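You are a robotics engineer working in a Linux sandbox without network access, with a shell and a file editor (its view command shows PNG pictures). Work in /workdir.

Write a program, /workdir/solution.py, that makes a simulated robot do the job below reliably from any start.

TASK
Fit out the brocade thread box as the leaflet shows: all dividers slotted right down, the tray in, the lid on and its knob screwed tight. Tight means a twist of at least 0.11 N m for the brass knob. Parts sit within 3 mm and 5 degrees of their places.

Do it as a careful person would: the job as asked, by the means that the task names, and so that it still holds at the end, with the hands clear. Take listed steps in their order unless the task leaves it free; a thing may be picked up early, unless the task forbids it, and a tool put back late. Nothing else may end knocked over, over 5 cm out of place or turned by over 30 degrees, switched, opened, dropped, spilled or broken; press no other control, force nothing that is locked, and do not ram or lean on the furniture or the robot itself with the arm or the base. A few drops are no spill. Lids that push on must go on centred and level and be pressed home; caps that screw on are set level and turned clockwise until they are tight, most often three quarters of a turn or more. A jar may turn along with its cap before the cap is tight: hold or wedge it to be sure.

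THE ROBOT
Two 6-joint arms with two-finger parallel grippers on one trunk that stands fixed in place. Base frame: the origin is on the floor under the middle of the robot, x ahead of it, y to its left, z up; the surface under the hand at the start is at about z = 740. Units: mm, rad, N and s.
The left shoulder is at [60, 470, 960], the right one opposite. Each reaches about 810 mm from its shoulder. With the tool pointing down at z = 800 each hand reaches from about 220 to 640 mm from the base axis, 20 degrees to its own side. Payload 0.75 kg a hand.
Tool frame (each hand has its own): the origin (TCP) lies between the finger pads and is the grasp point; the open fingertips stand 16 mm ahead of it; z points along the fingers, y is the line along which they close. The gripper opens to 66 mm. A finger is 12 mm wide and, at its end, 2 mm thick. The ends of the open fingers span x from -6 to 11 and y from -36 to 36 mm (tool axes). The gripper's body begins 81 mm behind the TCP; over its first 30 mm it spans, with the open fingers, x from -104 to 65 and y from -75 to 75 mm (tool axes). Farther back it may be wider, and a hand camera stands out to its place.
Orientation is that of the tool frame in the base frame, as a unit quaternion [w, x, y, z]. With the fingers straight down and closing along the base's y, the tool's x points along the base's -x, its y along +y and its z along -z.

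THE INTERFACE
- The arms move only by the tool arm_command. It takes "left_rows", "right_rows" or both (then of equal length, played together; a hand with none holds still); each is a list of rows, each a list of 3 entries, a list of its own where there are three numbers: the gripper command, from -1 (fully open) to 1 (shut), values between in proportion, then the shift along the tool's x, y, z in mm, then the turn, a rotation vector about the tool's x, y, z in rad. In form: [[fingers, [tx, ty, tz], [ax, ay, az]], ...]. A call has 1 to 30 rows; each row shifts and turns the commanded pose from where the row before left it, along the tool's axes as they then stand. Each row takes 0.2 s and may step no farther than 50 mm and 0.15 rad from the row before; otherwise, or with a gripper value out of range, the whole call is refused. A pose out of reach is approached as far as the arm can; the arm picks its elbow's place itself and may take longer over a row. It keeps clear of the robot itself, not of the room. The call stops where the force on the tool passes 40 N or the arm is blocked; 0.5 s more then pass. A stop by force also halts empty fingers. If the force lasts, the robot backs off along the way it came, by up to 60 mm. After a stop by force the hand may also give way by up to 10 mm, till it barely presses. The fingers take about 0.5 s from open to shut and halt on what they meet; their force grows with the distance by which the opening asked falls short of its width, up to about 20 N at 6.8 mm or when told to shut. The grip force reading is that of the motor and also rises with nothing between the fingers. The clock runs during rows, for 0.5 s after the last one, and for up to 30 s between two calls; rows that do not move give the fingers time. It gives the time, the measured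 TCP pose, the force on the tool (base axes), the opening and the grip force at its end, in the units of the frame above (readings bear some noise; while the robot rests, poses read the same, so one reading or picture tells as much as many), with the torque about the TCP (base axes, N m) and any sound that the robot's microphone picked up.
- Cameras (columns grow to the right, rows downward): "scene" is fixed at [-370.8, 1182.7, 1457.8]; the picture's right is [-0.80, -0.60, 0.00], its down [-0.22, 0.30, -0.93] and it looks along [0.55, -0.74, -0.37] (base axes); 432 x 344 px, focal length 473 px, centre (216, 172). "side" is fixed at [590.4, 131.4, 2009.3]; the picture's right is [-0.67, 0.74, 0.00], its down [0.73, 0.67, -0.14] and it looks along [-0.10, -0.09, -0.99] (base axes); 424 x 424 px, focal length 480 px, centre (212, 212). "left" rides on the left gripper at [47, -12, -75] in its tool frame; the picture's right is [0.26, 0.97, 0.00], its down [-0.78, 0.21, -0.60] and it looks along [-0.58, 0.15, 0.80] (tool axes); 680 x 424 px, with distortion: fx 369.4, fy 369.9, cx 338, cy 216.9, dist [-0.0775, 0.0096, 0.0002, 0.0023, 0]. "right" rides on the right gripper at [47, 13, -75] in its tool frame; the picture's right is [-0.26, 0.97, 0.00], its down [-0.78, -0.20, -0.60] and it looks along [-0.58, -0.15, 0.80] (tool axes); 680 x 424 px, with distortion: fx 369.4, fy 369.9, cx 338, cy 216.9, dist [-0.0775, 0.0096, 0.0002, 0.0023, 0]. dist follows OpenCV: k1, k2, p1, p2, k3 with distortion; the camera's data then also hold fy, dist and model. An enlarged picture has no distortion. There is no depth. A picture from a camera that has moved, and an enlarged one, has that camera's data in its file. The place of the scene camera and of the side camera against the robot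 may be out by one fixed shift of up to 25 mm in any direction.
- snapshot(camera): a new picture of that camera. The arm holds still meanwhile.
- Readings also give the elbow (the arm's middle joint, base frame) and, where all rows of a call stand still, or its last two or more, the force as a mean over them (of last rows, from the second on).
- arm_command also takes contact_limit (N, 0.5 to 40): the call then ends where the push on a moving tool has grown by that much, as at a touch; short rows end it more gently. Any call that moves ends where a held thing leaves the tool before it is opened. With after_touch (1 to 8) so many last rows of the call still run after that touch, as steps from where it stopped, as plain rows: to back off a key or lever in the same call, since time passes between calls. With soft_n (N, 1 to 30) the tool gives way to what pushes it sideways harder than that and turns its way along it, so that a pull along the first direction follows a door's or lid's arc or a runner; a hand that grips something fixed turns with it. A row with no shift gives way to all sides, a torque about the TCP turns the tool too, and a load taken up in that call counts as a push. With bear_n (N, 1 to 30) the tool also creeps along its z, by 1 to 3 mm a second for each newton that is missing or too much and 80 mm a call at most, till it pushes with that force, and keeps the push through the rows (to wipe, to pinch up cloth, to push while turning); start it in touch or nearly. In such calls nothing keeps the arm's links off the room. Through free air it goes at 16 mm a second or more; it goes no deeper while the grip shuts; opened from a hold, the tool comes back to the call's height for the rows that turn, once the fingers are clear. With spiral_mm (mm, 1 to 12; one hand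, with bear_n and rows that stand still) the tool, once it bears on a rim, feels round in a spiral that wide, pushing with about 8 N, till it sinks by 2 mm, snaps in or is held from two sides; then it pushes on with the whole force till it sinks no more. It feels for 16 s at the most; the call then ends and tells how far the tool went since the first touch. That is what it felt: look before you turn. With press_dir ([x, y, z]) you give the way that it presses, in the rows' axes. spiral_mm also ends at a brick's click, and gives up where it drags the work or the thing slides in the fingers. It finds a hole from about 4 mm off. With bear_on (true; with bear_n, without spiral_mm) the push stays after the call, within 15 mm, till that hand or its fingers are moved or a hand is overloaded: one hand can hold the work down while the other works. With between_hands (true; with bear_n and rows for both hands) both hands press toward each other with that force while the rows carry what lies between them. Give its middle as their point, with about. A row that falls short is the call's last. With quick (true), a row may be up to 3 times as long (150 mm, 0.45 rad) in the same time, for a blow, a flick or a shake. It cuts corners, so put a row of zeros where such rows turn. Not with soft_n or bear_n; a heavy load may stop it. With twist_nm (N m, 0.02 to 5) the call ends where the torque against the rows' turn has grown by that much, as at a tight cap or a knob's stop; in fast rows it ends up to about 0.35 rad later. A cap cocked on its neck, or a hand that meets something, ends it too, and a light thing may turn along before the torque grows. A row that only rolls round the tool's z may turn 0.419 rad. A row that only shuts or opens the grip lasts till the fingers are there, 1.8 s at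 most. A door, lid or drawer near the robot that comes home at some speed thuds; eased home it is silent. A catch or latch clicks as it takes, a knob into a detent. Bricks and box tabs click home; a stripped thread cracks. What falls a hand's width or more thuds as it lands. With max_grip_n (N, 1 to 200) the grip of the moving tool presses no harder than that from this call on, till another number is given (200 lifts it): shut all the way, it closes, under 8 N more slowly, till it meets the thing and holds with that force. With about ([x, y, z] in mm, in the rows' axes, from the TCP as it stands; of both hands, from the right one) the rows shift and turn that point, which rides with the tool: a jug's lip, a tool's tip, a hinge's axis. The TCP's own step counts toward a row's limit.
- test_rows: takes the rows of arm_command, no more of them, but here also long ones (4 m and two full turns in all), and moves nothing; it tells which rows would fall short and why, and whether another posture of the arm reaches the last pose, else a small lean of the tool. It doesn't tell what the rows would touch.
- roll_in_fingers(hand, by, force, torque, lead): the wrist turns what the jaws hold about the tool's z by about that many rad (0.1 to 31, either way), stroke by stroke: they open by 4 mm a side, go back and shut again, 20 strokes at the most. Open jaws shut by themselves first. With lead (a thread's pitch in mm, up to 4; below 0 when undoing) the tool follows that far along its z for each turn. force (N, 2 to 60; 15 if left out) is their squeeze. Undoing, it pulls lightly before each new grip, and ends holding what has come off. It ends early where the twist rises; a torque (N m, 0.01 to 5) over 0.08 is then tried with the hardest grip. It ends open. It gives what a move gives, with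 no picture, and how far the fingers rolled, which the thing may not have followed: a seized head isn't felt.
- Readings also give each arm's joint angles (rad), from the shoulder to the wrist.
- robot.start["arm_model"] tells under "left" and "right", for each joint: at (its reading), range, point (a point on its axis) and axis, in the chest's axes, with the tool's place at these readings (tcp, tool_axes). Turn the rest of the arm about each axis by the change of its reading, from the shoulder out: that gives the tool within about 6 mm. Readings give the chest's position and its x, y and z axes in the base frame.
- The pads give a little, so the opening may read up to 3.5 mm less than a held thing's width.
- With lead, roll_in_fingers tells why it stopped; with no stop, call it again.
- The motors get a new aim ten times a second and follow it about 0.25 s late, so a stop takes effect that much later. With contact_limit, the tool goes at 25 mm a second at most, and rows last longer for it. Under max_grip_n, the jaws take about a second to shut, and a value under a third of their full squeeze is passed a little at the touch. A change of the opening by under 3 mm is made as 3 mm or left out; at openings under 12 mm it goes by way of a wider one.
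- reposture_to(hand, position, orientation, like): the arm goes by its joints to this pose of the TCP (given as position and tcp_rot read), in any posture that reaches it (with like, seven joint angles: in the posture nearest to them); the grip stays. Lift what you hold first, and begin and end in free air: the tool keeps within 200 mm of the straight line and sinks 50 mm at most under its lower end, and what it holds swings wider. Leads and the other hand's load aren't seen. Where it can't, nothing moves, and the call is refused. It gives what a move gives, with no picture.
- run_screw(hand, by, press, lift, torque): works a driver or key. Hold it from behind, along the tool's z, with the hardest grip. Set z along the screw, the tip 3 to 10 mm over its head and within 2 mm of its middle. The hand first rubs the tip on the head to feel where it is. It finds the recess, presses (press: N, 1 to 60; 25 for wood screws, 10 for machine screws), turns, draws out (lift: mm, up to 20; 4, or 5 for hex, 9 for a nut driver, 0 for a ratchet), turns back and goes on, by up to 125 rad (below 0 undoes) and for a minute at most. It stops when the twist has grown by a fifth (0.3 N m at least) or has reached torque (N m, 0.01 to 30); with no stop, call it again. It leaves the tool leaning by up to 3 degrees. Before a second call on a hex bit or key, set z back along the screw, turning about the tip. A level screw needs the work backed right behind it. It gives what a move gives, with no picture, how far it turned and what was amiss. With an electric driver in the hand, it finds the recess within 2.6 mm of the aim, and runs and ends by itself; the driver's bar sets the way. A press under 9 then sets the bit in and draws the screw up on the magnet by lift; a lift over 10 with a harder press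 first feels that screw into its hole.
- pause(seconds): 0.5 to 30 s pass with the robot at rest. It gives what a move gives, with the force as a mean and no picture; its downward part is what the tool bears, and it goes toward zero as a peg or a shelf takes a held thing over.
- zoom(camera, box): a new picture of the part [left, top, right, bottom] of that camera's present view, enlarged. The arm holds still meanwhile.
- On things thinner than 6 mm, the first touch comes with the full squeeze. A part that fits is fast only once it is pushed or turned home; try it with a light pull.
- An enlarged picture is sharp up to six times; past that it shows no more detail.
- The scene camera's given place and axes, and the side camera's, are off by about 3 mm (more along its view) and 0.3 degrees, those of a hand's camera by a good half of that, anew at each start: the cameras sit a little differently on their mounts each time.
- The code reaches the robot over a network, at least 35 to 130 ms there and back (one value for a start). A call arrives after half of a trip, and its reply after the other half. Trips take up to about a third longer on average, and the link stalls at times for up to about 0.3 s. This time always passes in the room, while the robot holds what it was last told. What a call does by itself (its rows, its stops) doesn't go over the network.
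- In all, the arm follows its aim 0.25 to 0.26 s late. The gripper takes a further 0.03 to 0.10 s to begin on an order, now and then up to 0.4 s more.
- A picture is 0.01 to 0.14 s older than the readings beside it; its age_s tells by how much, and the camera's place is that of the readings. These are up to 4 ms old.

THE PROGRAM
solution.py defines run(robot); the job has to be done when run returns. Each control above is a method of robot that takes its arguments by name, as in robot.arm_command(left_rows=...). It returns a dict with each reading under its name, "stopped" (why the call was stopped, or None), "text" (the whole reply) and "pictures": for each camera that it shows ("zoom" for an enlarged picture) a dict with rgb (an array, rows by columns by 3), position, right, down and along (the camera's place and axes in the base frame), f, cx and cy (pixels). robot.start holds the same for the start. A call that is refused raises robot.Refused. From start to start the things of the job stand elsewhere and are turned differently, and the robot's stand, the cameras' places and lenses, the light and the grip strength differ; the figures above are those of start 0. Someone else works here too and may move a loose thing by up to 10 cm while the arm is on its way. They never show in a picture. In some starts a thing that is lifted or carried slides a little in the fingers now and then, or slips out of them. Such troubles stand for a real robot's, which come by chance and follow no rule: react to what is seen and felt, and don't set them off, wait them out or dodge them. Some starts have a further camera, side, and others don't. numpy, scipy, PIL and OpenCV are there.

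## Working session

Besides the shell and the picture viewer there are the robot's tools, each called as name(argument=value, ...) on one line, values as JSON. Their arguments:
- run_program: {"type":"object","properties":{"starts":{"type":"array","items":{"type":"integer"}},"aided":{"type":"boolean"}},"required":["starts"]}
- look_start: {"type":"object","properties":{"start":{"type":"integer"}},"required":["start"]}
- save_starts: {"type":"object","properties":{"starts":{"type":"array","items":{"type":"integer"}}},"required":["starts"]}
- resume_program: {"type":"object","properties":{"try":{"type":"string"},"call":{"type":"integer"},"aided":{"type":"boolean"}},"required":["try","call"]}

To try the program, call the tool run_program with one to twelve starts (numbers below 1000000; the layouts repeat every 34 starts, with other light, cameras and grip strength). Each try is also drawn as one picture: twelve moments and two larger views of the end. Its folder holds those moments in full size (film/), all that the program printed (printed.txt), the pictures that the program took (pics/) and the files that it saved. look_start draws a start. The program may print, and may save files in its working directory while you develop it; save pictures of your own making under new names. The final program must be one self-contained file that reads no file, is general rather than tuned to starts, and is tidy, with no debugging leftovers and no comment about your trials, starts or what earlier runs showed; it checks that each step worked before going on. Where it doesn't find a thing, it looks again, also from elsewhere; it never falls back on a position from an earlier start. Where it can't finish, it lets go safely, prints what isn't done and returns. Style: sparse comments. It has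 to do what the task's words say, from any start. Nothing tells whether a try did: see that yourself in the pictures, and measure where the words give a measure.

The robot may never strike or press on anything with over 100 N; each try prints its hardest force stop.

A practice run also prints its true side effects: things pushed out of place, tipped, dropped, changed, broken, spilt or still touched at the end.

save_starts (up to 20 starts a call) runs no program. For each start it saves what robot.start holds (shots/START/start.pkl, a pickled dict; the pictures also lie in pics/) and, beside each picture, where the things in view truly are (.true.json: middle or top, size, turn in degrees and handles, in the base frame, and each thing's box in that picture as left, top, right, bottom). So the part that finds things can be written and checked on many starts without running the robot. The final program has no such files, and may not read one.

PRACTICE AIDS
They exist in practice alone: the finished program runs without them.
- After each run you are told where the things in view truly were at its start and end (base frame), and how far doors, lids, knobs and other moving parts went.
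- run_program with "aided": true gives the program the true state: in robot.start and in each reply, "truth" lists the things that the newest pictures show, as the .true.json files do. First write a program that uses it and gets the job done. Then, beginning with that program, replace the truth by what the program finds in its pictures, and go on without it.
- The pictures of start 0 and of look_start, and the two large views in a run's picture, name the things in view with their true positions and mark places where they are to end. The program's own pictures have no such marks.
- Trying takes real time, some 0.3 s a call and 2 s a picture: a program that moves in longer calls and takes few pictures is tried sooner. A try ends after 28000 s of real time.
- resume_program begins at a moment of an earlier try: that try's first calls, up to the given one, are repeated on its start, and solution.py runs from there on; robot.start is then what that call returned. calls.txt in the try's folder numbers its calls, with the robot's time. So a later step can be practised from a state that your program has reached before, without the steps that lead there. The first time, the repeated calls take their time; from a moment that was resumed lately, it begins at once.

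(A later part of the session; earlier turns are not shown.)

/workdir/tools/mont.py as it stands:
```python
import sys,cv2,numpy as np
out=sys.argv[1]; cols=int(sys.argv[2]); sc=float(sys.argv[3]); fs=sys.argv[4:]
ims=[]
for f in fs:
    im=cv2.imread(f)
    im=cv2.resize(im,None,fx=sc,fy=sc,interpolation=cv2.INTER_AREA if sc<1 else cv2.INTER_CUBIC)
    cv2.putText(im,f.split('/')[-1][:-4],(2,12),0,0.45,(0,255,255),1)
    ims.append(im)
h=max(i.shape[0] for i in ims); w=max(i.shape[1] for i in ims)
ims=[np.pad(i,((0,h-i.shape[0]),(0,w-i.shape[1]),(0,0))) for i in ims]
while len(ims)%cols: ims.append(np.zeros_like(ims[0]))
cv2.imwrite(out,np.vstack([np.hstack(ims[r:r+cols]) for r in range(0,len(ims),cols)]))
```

```bash
cd /workdir; cat src/f_hands.py
```

```text
# ---------------------------------------------------------------- handling

IN_HAND = spread([2., 1., 2.], [1., 3., 1.])
STEADY = spread([.8, .5, .8], [.5, 1.5, .4])
SLID = spread([5., 1., 5.], [1., 8., 2.])
LEANING = carried(spread(0., [4., 0., 0.]), pose((0, 0, -RAIL[2] / 2)))
# For each part: the height of what is pinched, how deep the fingers take it, its width between them,
# the most that they may lean, and how far over its seat it has to pass.
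HOLDS = {'long': (40., 30., CARD, 36, 88.), 'cross': (40., 30., CARD, 21, 88.), 'low': (22., 12., CARD, 27, 45.),
         'tray': (SPINE_TOP, 18., CARD, 36, 48.), 'lid': (LID[2] + STUD, 9., 6., 45, 22.),
         'knob': (KNOB[1], 12., KNOB[0], 36, 26.), 'lid by knob': (LID[2] + KNOB[1], 11., KNOB[0], 36, 22.)}
# For each divider: the height in its base at which it enters its slots, and how askew it passes the box's rim.
ENTRIES = {'long': (LEDGE - .5, 14.), 'cross': (FLOOR + 19.5, 17.), 'low': (TRAY_FLOOR + 13.5, 0.)}
SEATS = {'long': [pose((0, y, FLOOR)) for y in LONG_AT], 'cross': [turned((x, 0, FLOOR), np.pi / 2) for x in CROSS_AT],
         'tray': [pose((0, 0, LEDGE))], 'low': [turned((x, 0, TRAY_FLOOR), np.pi / 2) for x in CROSS_AT],
         'lid': [pose((0, 0, BOX[2] - PLUG))], 'knob': [pose((0, 0, LID[2]))]}
# Twists in N m: the first is enough if the fingers then slip, the second is aimed at.
FIRM, TIGHT = .13, .2


def pinch(point, yaw, lean, middle=3.):
    """The tool's pose with the middle of its fingertips at that point; lean is in degrees."""
    return pose(point, pointing(yaw, np.radians(lean))) @ pose((-middle, 0, -TIPS))


@cache
def grasps_of(kind, upright=False):
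    """Ways to pinch a part, in its own frame, and what each costs."""
    top, depth, _, most, _ = HOLDS[kind]
    turns, step = (2, 3) if kind in DIVIDERS or kind == 'tray' else (24, 9)
    grasps, costs = [], []
    for yaw, lean in product(np.arange(turns) * 2 * np.pi / turns, [0] if upright else range(0, most + 1, step)):
        a = np.radians(lean)
        point = rot([0, 0, yaw]) @ [depth / 2 * np.tan(a), 0, top - depth + 6 * np.sin(a)]
        grasps.append(pinch(point, yaw, lean, 0. if kind == 'knob' else 3.))
        costs.append((lean - (0 if kind == 'knob' else 9)) ** 2 / 25)
    return np.array(grasps), np.array(costs)


def clashes(T, width, points, margin=5.):
    """Whether a hand at T, open that wide, would meet any of the points."""
    blocks = GRIPPER + [[[-margin, -margin - width / 2, -margin], [margin, margin + width / 2, 0]]]
    P = apply(inv(T), points)[:, None]
    return ((P > blocks[:, 0]) & (P < blocks[:, 1])).all(2).any()


class Hands(Cell):
    """Picking up, lining up and setting down."""

    def watch(self, eye, height=80., lower=0.):
        """Brings the idle hand's camera to where it sees the box and what is held over it."""
        target = self.box.p + height * UP
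        for azimuth, elevation in ((52, 42), (62, 42), (42, 42), (72, 45), (62, 34), (52, 52), (80, 36)):
            T = eye.viewpoint(target, -eye.side * np.radians(azimuth), np.radians(elevation - lower), 400)
            if eye.can(T):
                if np.linalg.norm(eye.T[:3, 3] - T[:3, 3]) > 25:
                    self.rise(eye)
                    eye.travel(T)
                    eye.glide(T)
                    self.watched = None
                return
        raise Trouble('there is no place to watch the box from')

    def approach(self, arm, T):
        """Goes to T, or as near it as the arm reaches, from high enough to pass over everything."""
        self.rise(arm)
        heights = (CLEAR - T[2, 3], 0) if T[2, 3] < CLEAR - 25 else (0,)
        arm.travel(*[arm.drawn_in(raised(T, z)) for z in heights])

    def leave(self, arm):
        arm.glide(arm.drawn_in(raised(arm.tool(arm.goal), 45), 0), 12, 0, 0)
        arm.width = OPEN
        self.rise(arm)

    def check(self, arm, part, mm, deg):
        """Measures a part from where the hand is."""
        view = arm.look(part.corners())
        found = self.measure(view, part, self.looseness(part, mm, deg), (.8, .15))
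        if not found.good(.45, 12):
            raise Lost(f'the {part.kind} is not where it was')
        part.put(self.grounded(view, part, found.T) if part.resting else found.T)

    def looseness(self, part, mm, deg):
        if not part.resting:
            return spread(mm, 2 * deg)
        return spread([mm, mm, .4], [.15, .15, deg]) + LEANING * (part.kind in DIVIDERS)

    def take(self, arm, part, grasp):
        _, depth, width, _, _ = HOLDS[part.hold]
        way = yaw_of(part.T @ grasp) + np.pi
        if part.kind in DIVIDERS:
            way += np.sign(wrap(arm.bearing(part.p) - way)) * np.radians(50)
        elif part.kind != 'tray':
            way = arm.bearing(part.p)
        distance = 330 if part.kind in ('tray', 'lid') else 270
        views = [arm.drawn_in(arm.viewpoint(part.p + 15 * UP, w, np.radians(55), distance)) for w in (way, arm.bearing(part.p))]
        self.approach(arm, next((T for T in views if arm.can(T)), views[-1]))
        self.check(arm, part, 4., 2.)
        self.approach(arm, raised(part.T @ grasp, depth + 40))
        self.check(arm, part, *((2., .7) if part.kind == 'lid' else (.7, .3)))
        T, part.origin = part.T @ grasp, part.T
        arm.grip(width + 14)
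        free = arm.settle(raised(T, depth + 5)) and arm.settle(T, 6, (1.5, 1.5, 1.5, 1, 1, 1), 4)
        if not free and arm.T[2, 3] > T[2, 3] + 5:
            raise Lost(f'something is in the way over the {part.kind}')
        log('at grasp', showd(offset(T, arm.T)))  #dev
        if part.kind == 'tray':
            found = self.measure(arm.look(), part, (1., .5), (1., .3))
            if found.shown > 25 and found.score < .3:
                raise Lost('the tray has moved')
        arm.grip(0)
        log('shut', arm.opening, arm.force)  #dev
        self.take_hold(arm, part)
        arm.glide(raised(T, 20), 4, rest=4)
        log('lift', arm.opening, showd(offset(raised(T, 20), arm.T)), arm.force)  #dev
        self.rise(arm)

    def take_hold(self, arm, part):
        """Notes that the shut fingers hold a part, which they have drawn to the middle between them."""
        top, depth, width, _, _ = HOLDS[part.hold]
        if not arm.holds(width):
            raise Lost(f'the fingers missed the {part.kind}')
        part.attach(arm)
        part.rel = pose((0, -apply(part.rel, (0, 0, top - depth / 2))[1], 0)) @ part.rel
        part.resting, arm.load = False, width

    def let_go(self, arm, part, base, seat):
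        arm.grip(HOLDS[part.hold][2] + 11)
        part.carrier, part.rel = base, seat

    def sight(self, eye, base, part=None, own=IN_HAND):
        """Measures the box, the base in it and a part, all in one picture."""
        view = eye.look(np.vstack([self.box.corners(), (part or base).corners()]))
        for spreads in ((2.5, 1.5), (7., 4.)):
            found = self.measure(view, self.box, spreads, (.3, .08) if self.watched is eye else (1., .3))
            if found.good(.55, 40):
                self.box.put(found.T)
                self.watched = eye
                break
        if base is self.tray:
            found = self.measure(view, base, (.7, .3), (.1, .03))
            if found.good(.5, 60):
                base.put(found.T)
        if part is None:
            return True
        if part.carrier in self.arms:
            pads = pose((0, 0, -10)) @ part.rel
            found = self.measure(view, part, carried(own, pads), (.3, .1))
            if not found.good(.6, 25):
                slid = self.measure(view, part, carried(SLID, pads), (.3, .1), 4)
                found = slid if slid.score > found.score + .1 else found
        else:
            found = self.measure(view, part, own, (.3, .1))
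        if found.good(.45, 25):
            part.put(found.T)
        return found.good(.45, 25)

    def bring(self, part, T, pace=5., within=(1., 1., 2., .6, .6, .4), tries=2):
        """Settles the hand so that the part in it is at T."""
        return part.carrier.settle(T @ inv(part.rel), pace, within, tries, T)

    def slot_in(self, arm, card, base, seat):
        """Lines a divider up at the mouths of its slots and lets it slide down them."""
        entry, skew = ENTRIES[card.kind]
        skew *= np.sign(wrap(arm.bearing(base.p) - yaw_of(base.T @ seat @ inv(card.rel)) - np.pi))
        rim = self.box.p[2] + BOX[2] - base.p[2]

        def at(z, yaw=0., aside=0.):
            return base.T @ raised(seat, z - seat[2, 3]) @ turned((0, aside, 0), np.radians(yaw))

        def tell(s):  #dev
            log(s, showd(offset(base.T @ seat, card.T)), arm.force, arm.opening)  #dev
        self.approach(arm, at(rim + 50, skew) @ inv(card.rel))
        self.bring(card, at(rim + 12, skew), 10, (2, 2, 3, 1, 1, 1))
        self.sight(arm.mate, base, card)
        tell('hover')  #dev
        if skew:
            self.bring(card, at(rim + 4, skew), tries=1)
            self.bring(card, at(LEDGE + 6, skew))
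            self.bring(card, at(LEDGE + 6), 8, tries=1)
            self.sight(arm.mate, base, card, STEADY)
            tell('square seen')  #dev
        for aside in (0, 0, 2, -2, 3.5, -3.5):
            self.bring(card, at(entry + 4, 0, aside), within=(1, .8, 2, 1, 1, .4))
            self.bring(card, at(entry, 0, aside), within=(1, .7, 1.8, 1, 1, .4), tries=6)
            tell('in')  #dev
            hold = inv(card.rel)
            if self.drop(arm, card, base, seat, aside):
                if card.kind == 'low':
                    self.straighten(arm, card, hold)
                return self.leave(arm)
            card.put(at(entry + 1, 0, aside))
            self.take_hold(arm, card)
            self.sight(arm.mate, base, card, SLID)
            tell('held again')  #dev
        self.let_go(arm, card, base, inv(base.T) @ card.T)
        self.leave(arm)

    def drop(self, arm, card, base, seat, aside):
        """Lets a divider go and feels whether it has gone down; if not, the fingers end shut on it."""
        hold = inv(card.rel)
        # With the fingertips 5 mm over where the card's top belongs, they shut on nothing once it is down.
        depth = HOLDS[card.kind][0] - apply(hold, [(-3, 0, TIPS), (9, 0, TIPS)])[:, 2].min()
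        over = base.T @ seat @ pose((0, aside, depth + 5))
        self.let_go(arm, card, base, seat)
        for again in range(3):
            if again:
                arm.glide(raised(arm.tool(arm.goal), -4), 2, rest=4)
                arm.grip(CARD + 11)
            if again or card.kind != 'long':
                arm.settle(over @ hold, 5, (2, .7, 1.8, 1, 1, .4), 4, over)
            arm.grip(0)
            log('feel', arm.opening, showd(offset(over, arm.T @ inv(hold))))  #dev
            if arm.opening < 1:
                return True
        return False

    def straighten(self, arm, card, hold):
        """Pinches a low divider beside the tray's spine, as it can lean in its slot."""
        T = card.T @ pose((22 * np.sign(hold[0, 0]), 0, 0)) @ hold
        arm.grip(CARD + 11)
        arm.glide(raised(T, HOLDS['low'][1] + 5), 6, rest=0)
        arm.settle(raised(T, 1), 4, (2.5, .6, 2, 1, 1, 1), 4, card.T)
        arm.grip(0)
        log('straighten', arm.opening, showd(offset(card.T, arm.T @ inv(T) @ card.T)), arm.force)  #dev
        arm.grip(CARD + 11)

    def lower_in(self, arm, tray, box, seat):
        """Sets the tray into the box: one corner first, then level along each of the two walls there."""
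        half, dip = TRAY[:2] / 2, 9.
        signs = np.sign(apply(inv(box.T), arm.shoulder)[:2])
        corner = seat[:3, :3].T @ np.r_[signs * half, 0]
        tilt = np.array([-signs[1] / half[1], signs[0] / half[0], 0]) * (dip + 6) / 2

        def at(z, gaps, shares):
            place = np.r_[signs * (BOX[:2] / 2 - WALL - gaps), z]
            return box.T @ pose(place, rot(tilt * np.r_[shares, 0]) @ seat[:3, :3]) @ pose(-corner)

        def tell(s):  #dev
            log(s, showd(offset(box.T @ seat, tray.T)), arm.force, arm.opening)  #dev
        self.hover(arm, tray, at(BOX[2] + 40, 1, (0, 0)))
        tell('hover')  #dev
        push = 2.
        for _ in range(5):
            self.bring(tray, at(BOX[2] + 6, 5, (1, 1)), 8)
            self.sight(arm.mate, box, tray, STEADY)
            self.bring(tray, at(BOX[2] - dip, 5, (1, 1)), 4, (1.2, 1.2, 1.5, .6, .6, .3), 5)
            tell('dipped')  #dev
            for gaps, shares in (((5, -1), (1, 1)), ((5, -push - .5), (0, 1)), ((-1, -push), (0, 1)), ((-3, -push), (0, 0))):
                self.bring(tray, at(BOX[2] - dip, np.array(gaps), shares), 1.5, (1.5, 1.5, 2, 1, 1, 1))
            self.sight(arm.mate, box, tray)
            tell('level seen')  #dev
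            # A long side that has stayed as high as the rim rides on it.
            near, far = apply(inv(box.T) @ tray.T, np.outer([1, -1], corner * [0, 1, 0]))[:, 2]
            log('sides', push, round(near, 1), round(far, 1))  #dev
            if max(near, far) < BOX[2] - 3.5:
                break
            push += 1.2 if far > near else -1.6
            self.bring(tray, at(BOX[2] + 8, 1, (0, 0)), 4, tries=1)
        self.bring(tray, box.T @ raised(seat, 4), 4, tries=1)
        tell('down')  #dev
        self.let_go(arm, tray, box, seat)
        self.leave(arm)

    def hover(self, arm, part, T):
        """Shows a part to the other hand's camera, high over the box."""
        self.approach(arm, T @ inv(part.rel))
        arm.settle(arm.tool(arm.goal), tries=1)
        self.sight(arm.mate, self.box, part)

    def put_lid(self, arm, lid, box, seat):
        """Rests the lid on the rim with one corner dipped in, and rubs it toward that corner and back till it drops."""
        inward = np.r_[np.sign(apply(inv(box.T), arm.shoulder)[:2]), 0]
        tilt = rot(np.r_[-inward[1] / TRAY[1], inward[0] / TRAY[0], 0] * 9)
        # The dark lid shows its edges only well clear of the dark box.
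        self.hover(arm, lid, box.T @ raised(seat, 105))
        self.bring(lid, box.T @ pose(-4 * inward + (BOX[2] + 14) * UP, tilt @ seat[:3, :3]), 8, (1.2, 1.2, 2, .8, .8, .4), 4)
        arm.rub(3.)
        log('down', showd(offset(box.T @ seat, lid.T)), arm.force, arm.opening)  #dev
        for share in (3.5, -3, 0):
            arm.rub(3., (apply(box.T, share * inward) - lid.p) * [1, 1, 0], 12)
            log('rub', showd(offset(box.T @ seat, lid.T)), arm.force, arm.opening)  #dev
        self.let_go(arm, lid, box, seat)
        self.leave(arm)

    def over_lid(self, arm, p):
        """The upright pose, at the wrist's present angle, in which the hand holds a knob that stands at p."""
        return pinch(p + NECK * UP, yaw_of(arm.tool(arm.goal)) + np.pi, 0, 0.)

    def true_up(self, arm, knob, lid):
        """Stands the knob on the lid and pinches it crosswise, which leaves it upright and in the middle of the hand."""
        spot = apply(lid.T, LID[2] * UP) + 36 * unit((arm.shoulder - lid.p) * [1, 1, 0])
        arm.wind(0.)
        T = self.over_lid(arm, spot)
        arm.settle(raised(T, 24), 10, (2, 2, 3, 1, 1, 2), 2)
        arm.settle(raised(T, 7), 6, (1, 1, 1.5, .5, .5, 2))
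        arm.glide(raised(T, -4), 1.5)
        tell(self, arm, 'stood')  #dev
        for angle in (0., np.pi / 2):
            self.let_go(arm, knob, lid, inv(lid.T) @ turned(np.r_[knob.p[:2], spot[2]], 0))
            arm.wind(angle)
            arm.settle(self.over_lid(arm, knob.p), 3, (.7, .7, 1, .5, .5, 2), 4)
            arm.grip(0)
            log('pinch', arm.opening, showd(offset(self.over_lid(arm, knob.p), arm.T)))  #dev
            self.take_hold(arm, knob)
        arm.glide(raised(arm.T, 25), 5, 0, 0)

    def find_stud(self, arm, lid, deg=1.):
        """Measures the lid with the hand's own camera, at four angles of the wrist."""
        arm.settle(arm.drawn_in(self.over_lid(arm, lid.p + 90 * UP), 0), 10, (2, 2, 3, 1, 1, 2), 2)
        views = []
        for angle in (2.4, .8, -.8, -2.4):
            arm.wind(angle)
            views.append(arm.look())
        found = self.measure(views[0], lid, (2.5, deg), (1., .2), 4, more=views[1:])
        if found.good(.35, 40):
            self.box.put(turned(np.r_[found.T[:2, 3], lid.p[2]], yaw_of(found.T)) @ inv(lid.rel))

    def tug(self, arm, knob, lid, lift):
        """Lifts the knob a little and tells from the lid's pattern what share of that way the lid has stayed behind."""
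        before = arm.look()
        z0 = arm.T[2, 3]  #dev
        arm.glide(raised(arm.T, lift), 1.5)
        after = arm.look()
        a, b = (view.smooth.mean(2).astype(np.uint8) for view in (before, after))
        mask = 1 - cv2.dilate(before.hidden, np.ones((25, 25), np.uint8))
        cv2.circle(mask, np.int32(after.project(apply(knob.T, 12 * UP))).tolist(), 90, 0, -1)
        spots = cv2.goodFeaturesToTrack(a, 200, .05, 8, mask=mask)
        if spots is None:
            return 1.
        spots = spots[:, 0]
        P = before.on_plane(spots, lid.p[2] + LID[2])
        flow, due = cv2.calcOpticalFlowPyrLK(a, b, spots, None)[0] - spots, after.project(P) - spots
        on_lid = (np.abs(apply(inv(lid.T), P)[:, :2]) < LID[:2] / 2 - 5).all(1)
        shares = ((flow * due).sum(1) / (due * due).sum(1))[on_lid]
        log('tug', len(shares), 'lift %.1f' % (arm.T[2, 3] - z0), np.percentile(shares, [10, 50, 90]), arm.force)  #dev
        return np.median(shares) if len(shares) else 1.

    def start_thread(self, arm, knob, lid):
        """Lowers the knob over the stud and turns it, till a light pull shows that the thread has caught."""
        for attempt in range(14):
            if attempt % 2 == 0:
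                self.true_up(arm, knob, lid)
                self.find_stud(arm, lid)
            aside = rot([0, 0, 2.4 * attempt]) @ [1.2 * (attempt > 2), 0, LID[2]]
            T = self.over_lid(arm, apply(lid.T, aside))
            T = pose(apply(T, (0, 0, TIPS + NECK)) - apply(T, knob.rel[:3, 3])) @ T
            arm.settle(raised(T, STUD + 12), 6, (.7, .7, 1.5, .5, .5, 2))
            arm.settle(raised(T, STUD + 4), 2, (.4, .4, 1.5, .5, .5, 2), 6)
            tell(self, arm, 'over')  #dev
            arm.glide(raised(T, 3), 1.5, rest=4)
            tell(self, arm, 'down')  #dev
            T = about(apply(T, knob.rel[:3, 3]), -1.6 * UP) @ T
            arm.glide(raised(T, 3), 14, rest=4)
            tell(self, arm, 'turned')  #dev
            behind = self.tug(arm, knob, lid, 6)
            if .25 < behind < .85:
                behind = self.tug(arm, knob, lid, 4)
            if behind < .5:
                arm.glide(raised(T, 5), 1.5)
                return
            arm.glide(raised(T, STUD + 12), 4, rest=2)
        raise Trouble('the knob does not start on its stud')

    def screw_on(self, arm, knob, lid, seat):
        """Sets the knob on its stud, runs it down in strokes and tightens it."""
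        self.approach(arm, lid.T @ raised(seat, 45) @ inv(knob.rel))
        self.start_thread(arm, knob, lid)
        tell(self, arm, 'caught'); leans(self, 'caught')  #dev
        p = np.r_[knob.p[:2], lid.p[2] + LID[2] + 1]
        self.let_go(arm, knob, lid, seat)
        for _ in range(12):
            self.rewind(arm, p)
            arm.grip(0)
            if not arm.holds(KNOB[0]):
                raise Lost('the knob has come off its stud')
            snug = arm.roll(2 * WRIST, .3, 3., twist_nm=.06)
            log('stroke', bool(snug), arm.opening, arm.twist, arm.force, np.round(arm.T[:3, 3] - p, 1))  #dev
            arm.grip(KNOB[0] + 11)
            if snug and self.tighten(arm, p):
                # The box may have turned along with the knob.
                self.find_stud(arm, lid, 5.)
                return self.leave(arm)
        raise Lost('the knob does not get tight')

    def rewind(self, arm, p):
        """Turns the open hand back about the knob at p."""
        arm.wind(-WRIST)
        arm.settle(self.over_lid(arm, p), 5, (1, 1, 1.5, .5, .5, 2), 5)

    def tighten(self, arm, p):
        """Turns a snug knob in small steps; true if the twist has risen far enough over that of the empty hand."""
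        self.rewind(arm, p)
        idle = []
        for _ in range(3):
            arm.roll(.1)
            idle.append(arm.twist)
        arm.grip(0)
        twists, tight = [], False
        while len(twists) < 24 and not tight:
            arm.roll(.05, sink=.3 if twists else 4.)
            twists.append(arm.twist - max(np.median(idle), .02))
            tight = sum(t > TIGHT for t in twists) > 1 or sum(t > FIRM for t in twists) > 5
        log('tighten', idle, np.round(twists, 2))  #dev
        arm.grip(KNOB[0] + 11)
        return tight

    def set_down(self, arm, part, T):
        """Stands a part on the board at T."""
        self.approach(arm, raised(T, 40) @ inv(part.rel))
        self.bring(part, raised(T, 8), 8, (2, 2, 2, 1, 1, 2))
        arm.rub(2.)
        self.let_go(arm, part, self.rack, inv(self.rack.T) @ turned(np.r_[part.p[:2], T[2, 3]], yaw_of(part.T)))
        part.resting = True
        self.leave(arm)

    def drag(self, arm, thing, grasp, width, path):
        """Pinches a wall or a rail of that width and slides the thing through the poses of the path."""
        T = thing.T @ grasp
        self.approach(arm, raised(T, 45))
        arm.grip(width + 17)
        if not (arm.settle(raised(T, 24)) and arm.settle(T, 6, (1.5, 1.5, 1.5, 1, 1, 1))):
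            raise Trouble(f'something is in the way over the {thing.kind}')
        arm.grip(0)
        log('pinched', thing.kind, arm.opening, showd(offset(T, arm.T)), arm.force)  #dev
        if arm.opening > 1:
            hold = inv(arm.T) @ thing.T
            for U in path:
                arm.glide(raised(U @ inv(hold), -1), 6, rest=4 if U is path[-1] else 0)
            T = arm.T @ hold
            log('dragged', show(T), 'aim', show(path[-1]), arm.opening, arm.force)  #dev
            thing.put(turned(np.r_[T[:2, 3], thing.p[2]], yaw_of(T)))
        arm.grip(width + 17)
        self.leave(arm)
```

```bash
cd /workdir; rm -f /tmp/m.png; P=runs/051_start1003/pics; python3 tools/mont.py /tmp/m.png 3 0.6 $P/503_zoom.png $P/507_zoom.png $P/520_zoom.png $P/541_zoom.png $P/544_zoom.png $P/547_zoom.png $P/561_left.png $P/564_left.png; ls /tmp/m.png; sed -n 455,495p runs/051_start1003/calls.txt
```

```text
/tmp/m.png
455 893.4 s arm_command
456 896.6 s arm_command
457 899.2 s arm_command
458 901.8 s arm_command
459 904.7 s arm_command
460 905.7 s arm_command
461 908.3 s arm_command
462 910.1 s arm_command
463 913.5 s arm_command
464 916.6 s arm_command
465 919.2 s arm_command
466 920.4 s pause
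467 920.4 s zoom
468 924.0 s arm_command
469 926.6 s arm_command
470 929.2 s arm_command
471 931.9 s arm_command
472 934.4 s arm_command
473 937.0 s arm_command
474 937.8 s arm_command
475 940.4 s arm_command
476 943.0 s arm_command
477 943.9 s arm_command
478 944.9 s arm_command
479 946.5 s arm_command
480 949.9 s arm_command
481 952.4 s arm_command
482 953.4 s arm_command
483 954.4 s arm_command
484 956.0 s arm_command
485 957.6 s arm_command
486 958.8 s pause
487 958.9 s zoom
488 962.3 s arm_command
489 963.5 s pause
490 963.5 s zoom
491 967.2 s arm_command
492 968.4 s pause
493 968.4 s zoom
494 969.6 s arm_command
495 972.8 s arm_command
```

View /tmp/m.png

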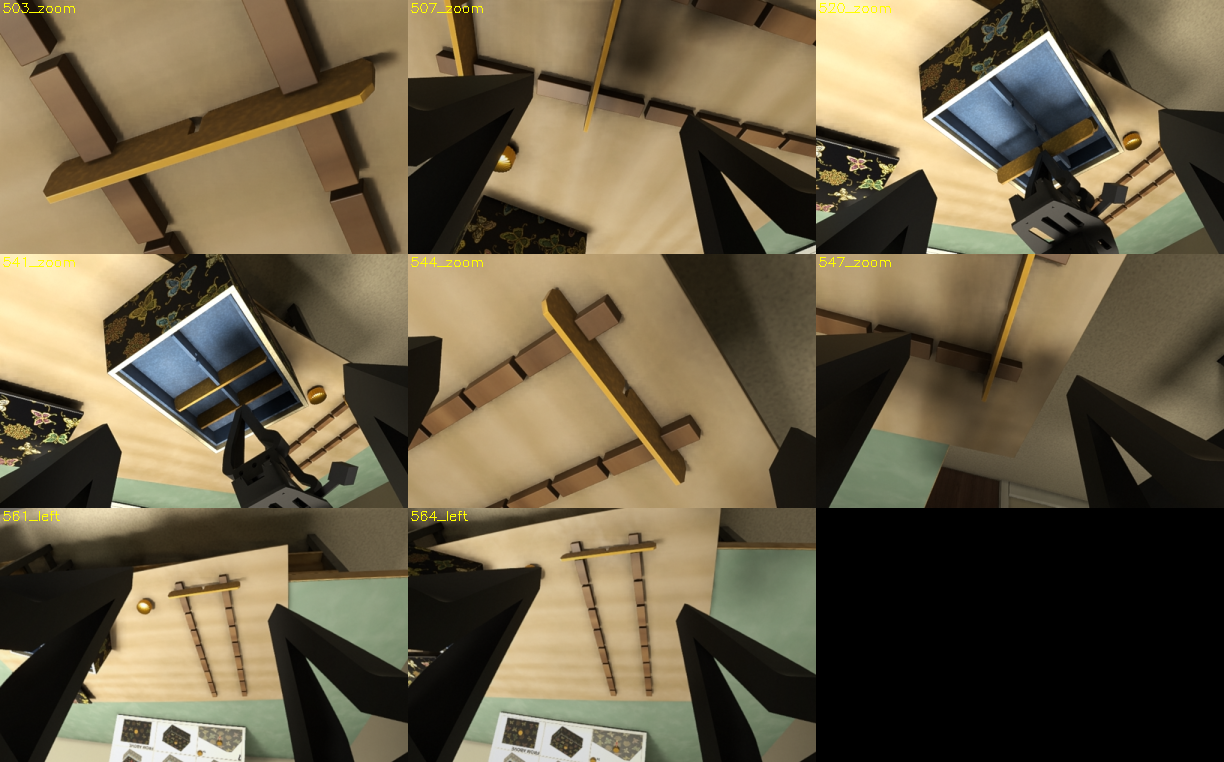

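```bash
cd /workdir; cat src/d_arm.py
```

```text
# ---------------------------------------------------------------- the arms

JOINTS = [0, 1, 3, 4, 5, 6]
FRICTION = np.array([3, 15, -10, 5, 6, 3]) * 1e-3
REACH, HAND, OPEN, WRIST, TOUCH = 597., 200., 66., 2.8, 6.
# Likely size of the unknowns: six joint offsets, four joints' bend under weight, the camera's shift and turn.
ERRORS = np.r_[np.radians([.7, .7, .9, 2., 1.3, 3.5, .4, .4, .4, .4]), .4, .4, .4, np.radians([.2, .2, .2])]


class Trouble(Exception):
    """A step didn't work."""


class Lost(Trouble):
    """A part isn't where it was thought to be."""


class Slipped(Lost):
    """A part has left the fingers."""


class Arm:
    """Poses are true ones: the readings corrected by the errors that calibration finds."""

    def __init__(self, robot, name):
        start, model = robot.start, robot.start['arm_model'][name]
        chest = pose(start['chest position'], square(start['chest axes']))
        self.robot, self.name = robot, name
        self.side = 1 if name == 'left' else -1
        self.zero, self.limits = (np.array(model[k], float)[JOINTS] for k in ('at', 'range'))
        self.points = apply(chest, np.array(model['point'])[JOINTS])
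        self.axes = unit(np.array(model['axis'])[JOINTS] @ chest[:3, :3].T)
        self.shoulder = self.points[1]
        self.home = chest @ pose(model['tcp'], square(model['tool_axes']))
        self.errors = np.zeros(len(ERRORS))
        self.q, self.goal, self.aim = self.zero, self.zero, self.home
        self.droop = np.zeros(6)
        self.width, self.load, self.mate = OPEN, None, None
        self.read(start)
        self.lens = View(start['pictures'][name])
        self.mount = inv(self.chain(self.q)[0]) @ self.lens.T

    def chain(self, q):
        """The tool's pose as it would be read at these joint angles, and its Jacobian."""
        R, p, J = np.eye(3), np.zeros(3), np.zeros((6, 6))
        for i, (point, axis) in enumerate(zip(self.points, self.axes)):
            J[i, :3], J[i, 3:] = R @ point + p, R @ axis
            R = R @ rot(axis * (q[i] - self.zero[i]))
            p = J[i, :3] - R @ point
        T = pose(p, R) @ self.home
        J[:, :3] = np.cross(J[:, 3:], T[:3, 3] - J[:, :3])
        return T, J.T

    def solve(self, T, q):
        for _ in range(40):
            F, J = self.chain(q)
            miss = np.r_[T[:3, 3] - F[:3, 3], HAND * rotvec(T[:3, :3] @ F[:3, :3].T)]
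            if np.abs(miss).max() < .01:
                return q
            J[3:] *= HAND
            step = np.linalg.solve(J.T @ J + 4 * np.eye(6), J.T @ miss)
            q = q + step * min(1, .4 / np.abs(step).max())
        return None

    def bend(self, q, errors=None):
        errors = self.errors if errors is None else errors
        return errors[:6] + np.r_[0, errors[6:10] * self.chain(q)[1][2, 1:5] / [500, 300, 200, 200], 0]

    def tool(self, q=None, errors=None):
        q = self.q if q is None else q
        return self.chain(q + self.bend(q, errors))[0]

    @property
    def T(self):
        return self.tool()

    def camera(self, q, errors=None):
        return nudge(self.tool(q, errors) @ self.mount, (self.errors if errors is None else errors)[10:])

    def stretch(self, T):
        """How far the wrist is from the shoulder, plus what the shoulder's limit costs when the wrist is low."""
        out = T[..., :3, 3] - HAND * T[..., :3, 2] - self.shoulder
        return np.linalg.norm(out, axis=-1) + np.clip(3 - out[..., 2] / 4.2, 0, 30)

    def wrist_bend(self, T):
        """The angle between forearm and tool; the wrist works badly when it is nearly straight."""
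        out = T[..., :3, 3] - HAND * T[..., :3, 2] - self.shoulder
        way = unit(out)
        along = np.minimum(np.linalg.norm(out, axis=-1, keepdims=True) / (REACH + 9), 1)
        forearm = along * way - np.sqrt(1 - along ** 2) * unit(UP - way * way[..., 2:])
        return np.arccos(np.clip((forearm * T[..., :3, 2]).sum(-1), -1, 1))

    def strain(self, T, lift):
        """How ill it suits the arm to be at these poses and as much above them; infinite where it can't."""
        far = np.maximum(self.stretch(T), self.stretch(raised(T, lift)))
        out = T[..., :2, 3] - self.shoulder[:2]
        twist = np.degrees(np.abs(wrap(np.arctan2(-T[..., 0, 1], T[..., 1, 1]) - np.arctan2(out[..., 1], out[..., 0]))))
        bend = self.wrist_bend(T)
        cost = np.maximum(far - 555, 0) ** 2 / 80 + twist / 16 + 25 * np.maximum(.7 - bend, 0)
        return np.where((far < REACH - 2) & (twist < 125) & (bend > .42), cost, np.inf)

    def joints(self, T, near=None):
        """The joint readings at which the tool is at T, or None."""
        if self.stretch(T) > REACH + 6:
            return None
        if near is None:
            out = T[:3, 3] - HAND * T[:3, 2] - self.shoulder
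            way = np.arctan2(out[1], out[0])
            near = np.array([-self.side * way, .4, 1.2, 0, 1.3, self.side * wrap(np.arctan2(-T[0, 1], T[1, 1]) - way)])
        q = self.solve(T, near)
        if q is None:
            return None
        q = q - self.bend(q - self.bend(q))
        q[5] = wrap(q[5])
        fine = (q > self.limits[:, 0] + .01).all() and (q < self.limits[:, 1] - .01).all()
        return q if fine and q[2] > .2 and q[4] > .3 and abs(q[3]) < 1.9 else None

    def can(self, *poses):
        return all(self.joints(T) is not None for T in poses)

    def drawn_in(self, T, margin=8.):
        """T, moved level toward the shoulder as far as is needed to reach it."""
        inward = unit((self.shoulder - T[:3, 3] + HAND * T[:3, 2]) * [1, 1, 0])
        for _ in range(4):
            T = pose(inward * max(self.stretch(T) - REACH + margin, 0)) @ T
        return T

    def read(self, reply):
        w, x, y, z = reply[self.name + '_tcp_rot']
        T = pose(reply[self.name + '_position'], Rotation.from_quat([x, y, z, w]).as_matrix())
        coarse = np.array(reply[self.name + '_joint angles'], float)[JOINTS]
        q = self.solve(T, coarse)
        self.q = coarse if q is None else q
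        self.opening, self.force = reply[self.name + '_opening'], np.array(reply[self.name + '_force'])
        self.twist = reply[self.name + '_ft_torque'][2]

    def rebase(self):
        """Takes the present pose as the commanded one, after a call that the robot has cut short or steered itself."""
        self.goal, self.aim = self.q, self.chain(self.q)[0]

    def rows(self, rows, **options):
        grip = 1 - 2 * self.width / OPEN
        rows = [[grip, np.asarray(d[:3], float).tolist(), np.asarray(d[3:], float).tolist()] for d in rows]
        reply = self.robot.arm_command(**{self.name + '_rows': rows}, **options)
        self.read(reply)
        if self.load and not self.holds(self.load):
            self.load = None
            self.rebase()
            raise Slipped(f'a part slipped out of the {self.name} hand')
        return reply

    def holds(self, width):
        return -min(.65 * width, 3.6) < self.opening - width < 2

    def follow(self, path, **options):
        """Runs through these joint readings, one a row. Returns why it was stopped, if it was."""
        poses = [self.aim]
        for q in path:
            A, B = poses[-1], self.chain(q - self.droop)[0]
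            d = offset(A, B)
            n = int(max(np.linalg.norm(d[:3]) / 49, np.linalg.norm(d[3:]) / .148)) + 1
            poses += [between(A, B, (i + 1) / n) for i in range(n)]
        rows = [offset(A, B) for A, B in zip(poses, poses[1:])]
        self.goal, self.aim = path[-1], poses[-1]
        for i in range(0, len(rows), 30):
            stopped = self.rows(rows[i:i + 30], **options)['stopped']
            if stopped:
                self.rebase()
                return stopped
        return None

    def travel(self, *poses):
        """Goes through free air, by the joints, by way of these poses."""
        path = [self.goal]
        for T in poses:
            a, b = path[-1], self.joints(T)
            if b is None:
                raise Trouble(f'the {self.name} arm has no posture for a pose')
            marks = [self.chain(a + s * (b - a))[0] for s in np.linspace(0, 1, 9)]
            steps = np.array([offset(A, B) for A, B in zip(marks, marks[1:])])
            shift, turn = np.linalg.norm(steps.reshape(-1, 2, 3), axis=2).max(0)
            n = int(8 * max(shift / 32, turn / .11)) + 2
            s = np.arange(1, n + 1) / n
            path += [a + t * (b - a) for t in s - np.sin(2 * np.pi * s) / 20]
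        stopped = self.follow(path[1:] + path[-1:])
        if stopped:
            raise Trouble(f'the {self.name} arm was stopped: {stopped}')

    def line(self, T, pace):
        A = self.tool(self.goal)
        d = offset(A, T)
        n = int(max(np.linalg.norm(d[:3]), 200 * np.linalg.norm(d[3:])) / pace) + 1
        path = [self.goal]
        for i in range(n):
            path.append(self.joints(between(A, T, (i + 1) / n), path[-1]))
            if path[-1] is None:
                raise Trouble(f'a pose is beyond the reach of the {self.name} arm')
        return path[1:]

    def glide(self, T, pace=10., shake=1., rest=8, **options):
        """Goes straight to T. A tremble about as large as the joints' friction keeps them from lagging."""
        path = self.line(T, pace)
        sizes = np.r_[np.full(len(path), shake), np.linspace(1.2, .7, rest) * shake]
        path += path[-1:] * rest
        sizes *= (-1) ** (np.arange(len(sizes))[::-1] // 2)
        path = [q + FRICTION * size for q, size in zip(path, sizes)] + path[-1:]
        return self.follow(path, **options)

    def settle(self, T, pace=10., within=(1., 1., 2., .5, .5, .5), tries=3, frame=None):
        """Glides to T and learns how far the joints droop there, till the frame is within so many mm and degrees.

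        Returns False if the hand has come down on something."""
        frame = pose(T[:3, 3]) if frame is None else frame
        for i in range(tries):
            if self.glide(T, pace, 1.2) or self.force[2] > TOUCH:
                return False
            miss = offset(frame, self.T @ inv(T) @ frame)
            good = (np.abs(np.r_[miss[:3], np.degrees(miss[3:])]) < within).all()
            log('   settle', i, showd(miss), self.force)  #dev
            self.droop = self.droop + (self.q - self.goal) * (.25 if good else (.75, .5, .35)[min(i, 2)])
            if good:
                break
        return True

    def rub(self, force, shift=(0, 0, 0), rows=8, **options):
        """Bears straight down with that force while the tool is shifted."""
        R = self.aim[:3, :3]
        self.rows([np.r_[R.T @ shift / rows, 0, 0, 0]] * rows, bear_n=force, press_dir=(-R[2]).tolist(), **options)
        self.rebase()

    def roll(self, angle, rate=.4, sink=0., **options):
        """Turns the tool about its own axis, clockwise for fingers that point down. Returns why it was stopped."""
        n = int(abs(angle) / rate) + 1
        stopped = self.rows([[0, 0, sink / n, 0, 0, angle / n]] * n, **options)['stopped']
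        self.goal, self.aim = self.goal - np.eye(6)[5] * self.side * angle, nudge(self.aim, [0, 0, sink, 0, 0, angle])
        if stopped or 'bear_n' in options:
            self.rebase()
        return stopped

    def wind(self, angle):
        """Rolls the wrist to that angle from its middle."""
        self.roll(self.side * self.goal[5] + angle)

    def grip(self, width, **options):
        self.width, self.load = width, None
        self.rows([np.zeros(6)], **options)

    def look(self, points=None):
        """A picture from this hand once it has come to rest, enlarged about the points if there are any."""
        reply = self.robot.pause(seconds=.6)
        for arm in (self, self.mate):
            arm.read(reply)
        if points is None:
            return self.view(self.robot.snapshot(camera=self.name))
        uv = self.lens.pixels(apply(inv(self.camera(self.q)), points))
        size = np.array([self.lens.w, self.lens.h])
        half = size / 2 * np.clip(((uv.max(0) - uv.min(0) + 30) / size).max(), .2, 1)
        middle = np.clip((uv.max(0) + uv.min(0)) / 2, half, size - half)
        return self.view(self.robot.zoom(camera=self.name, box=np.r_[middle - half, middle + half].tolist()))

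    def view(self, reply):
        view = View(next(iter(reply['pictures'].values())))
        view.q, view.T, view.other = self.q, self.camera(self.q), self.mate.T
        view.hide_fingers(self.name, self.opening)
        return view

    def find_mount(self, views):
        """Learns from the fingertips in its pictures how the camera truly sits on the hand."""
        views = [copy(v) for v in views]
        for v in views:
            v.T, v.hidden = self.mount, np.zeros_like(v.hidden)
        found = fit(views, SHAPES['fingers'], pose(), carried(spread(2., .17), inv(self.mount)), tries=3)
        if found.good(.5):
            self.mount = inv(found.T) @ self.mount

    def viewpoint(self, target, azimuth, elevation, distance, roll=0.):
        """The tool pose from which the camera sees the target between the fingertips; azimuth is that of the sight line."""
        R = pointing(azimuth, np.radians(67) - elevation) @ rot([self.side * .12, 0, 0])
        ray = rot([0, 0, azimuth]) @ [np.cos(elevation), 0, -np.sin(elevation)]
        R = rot(ray * roll) @ R
        return pose(target - distance * ray - R @ self.mount[:3, 3], R)

    def bearing(self, p):
        return np.arctan2(p[1] - self.shoulder[1], p[0] - self.shoulder[0])
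```

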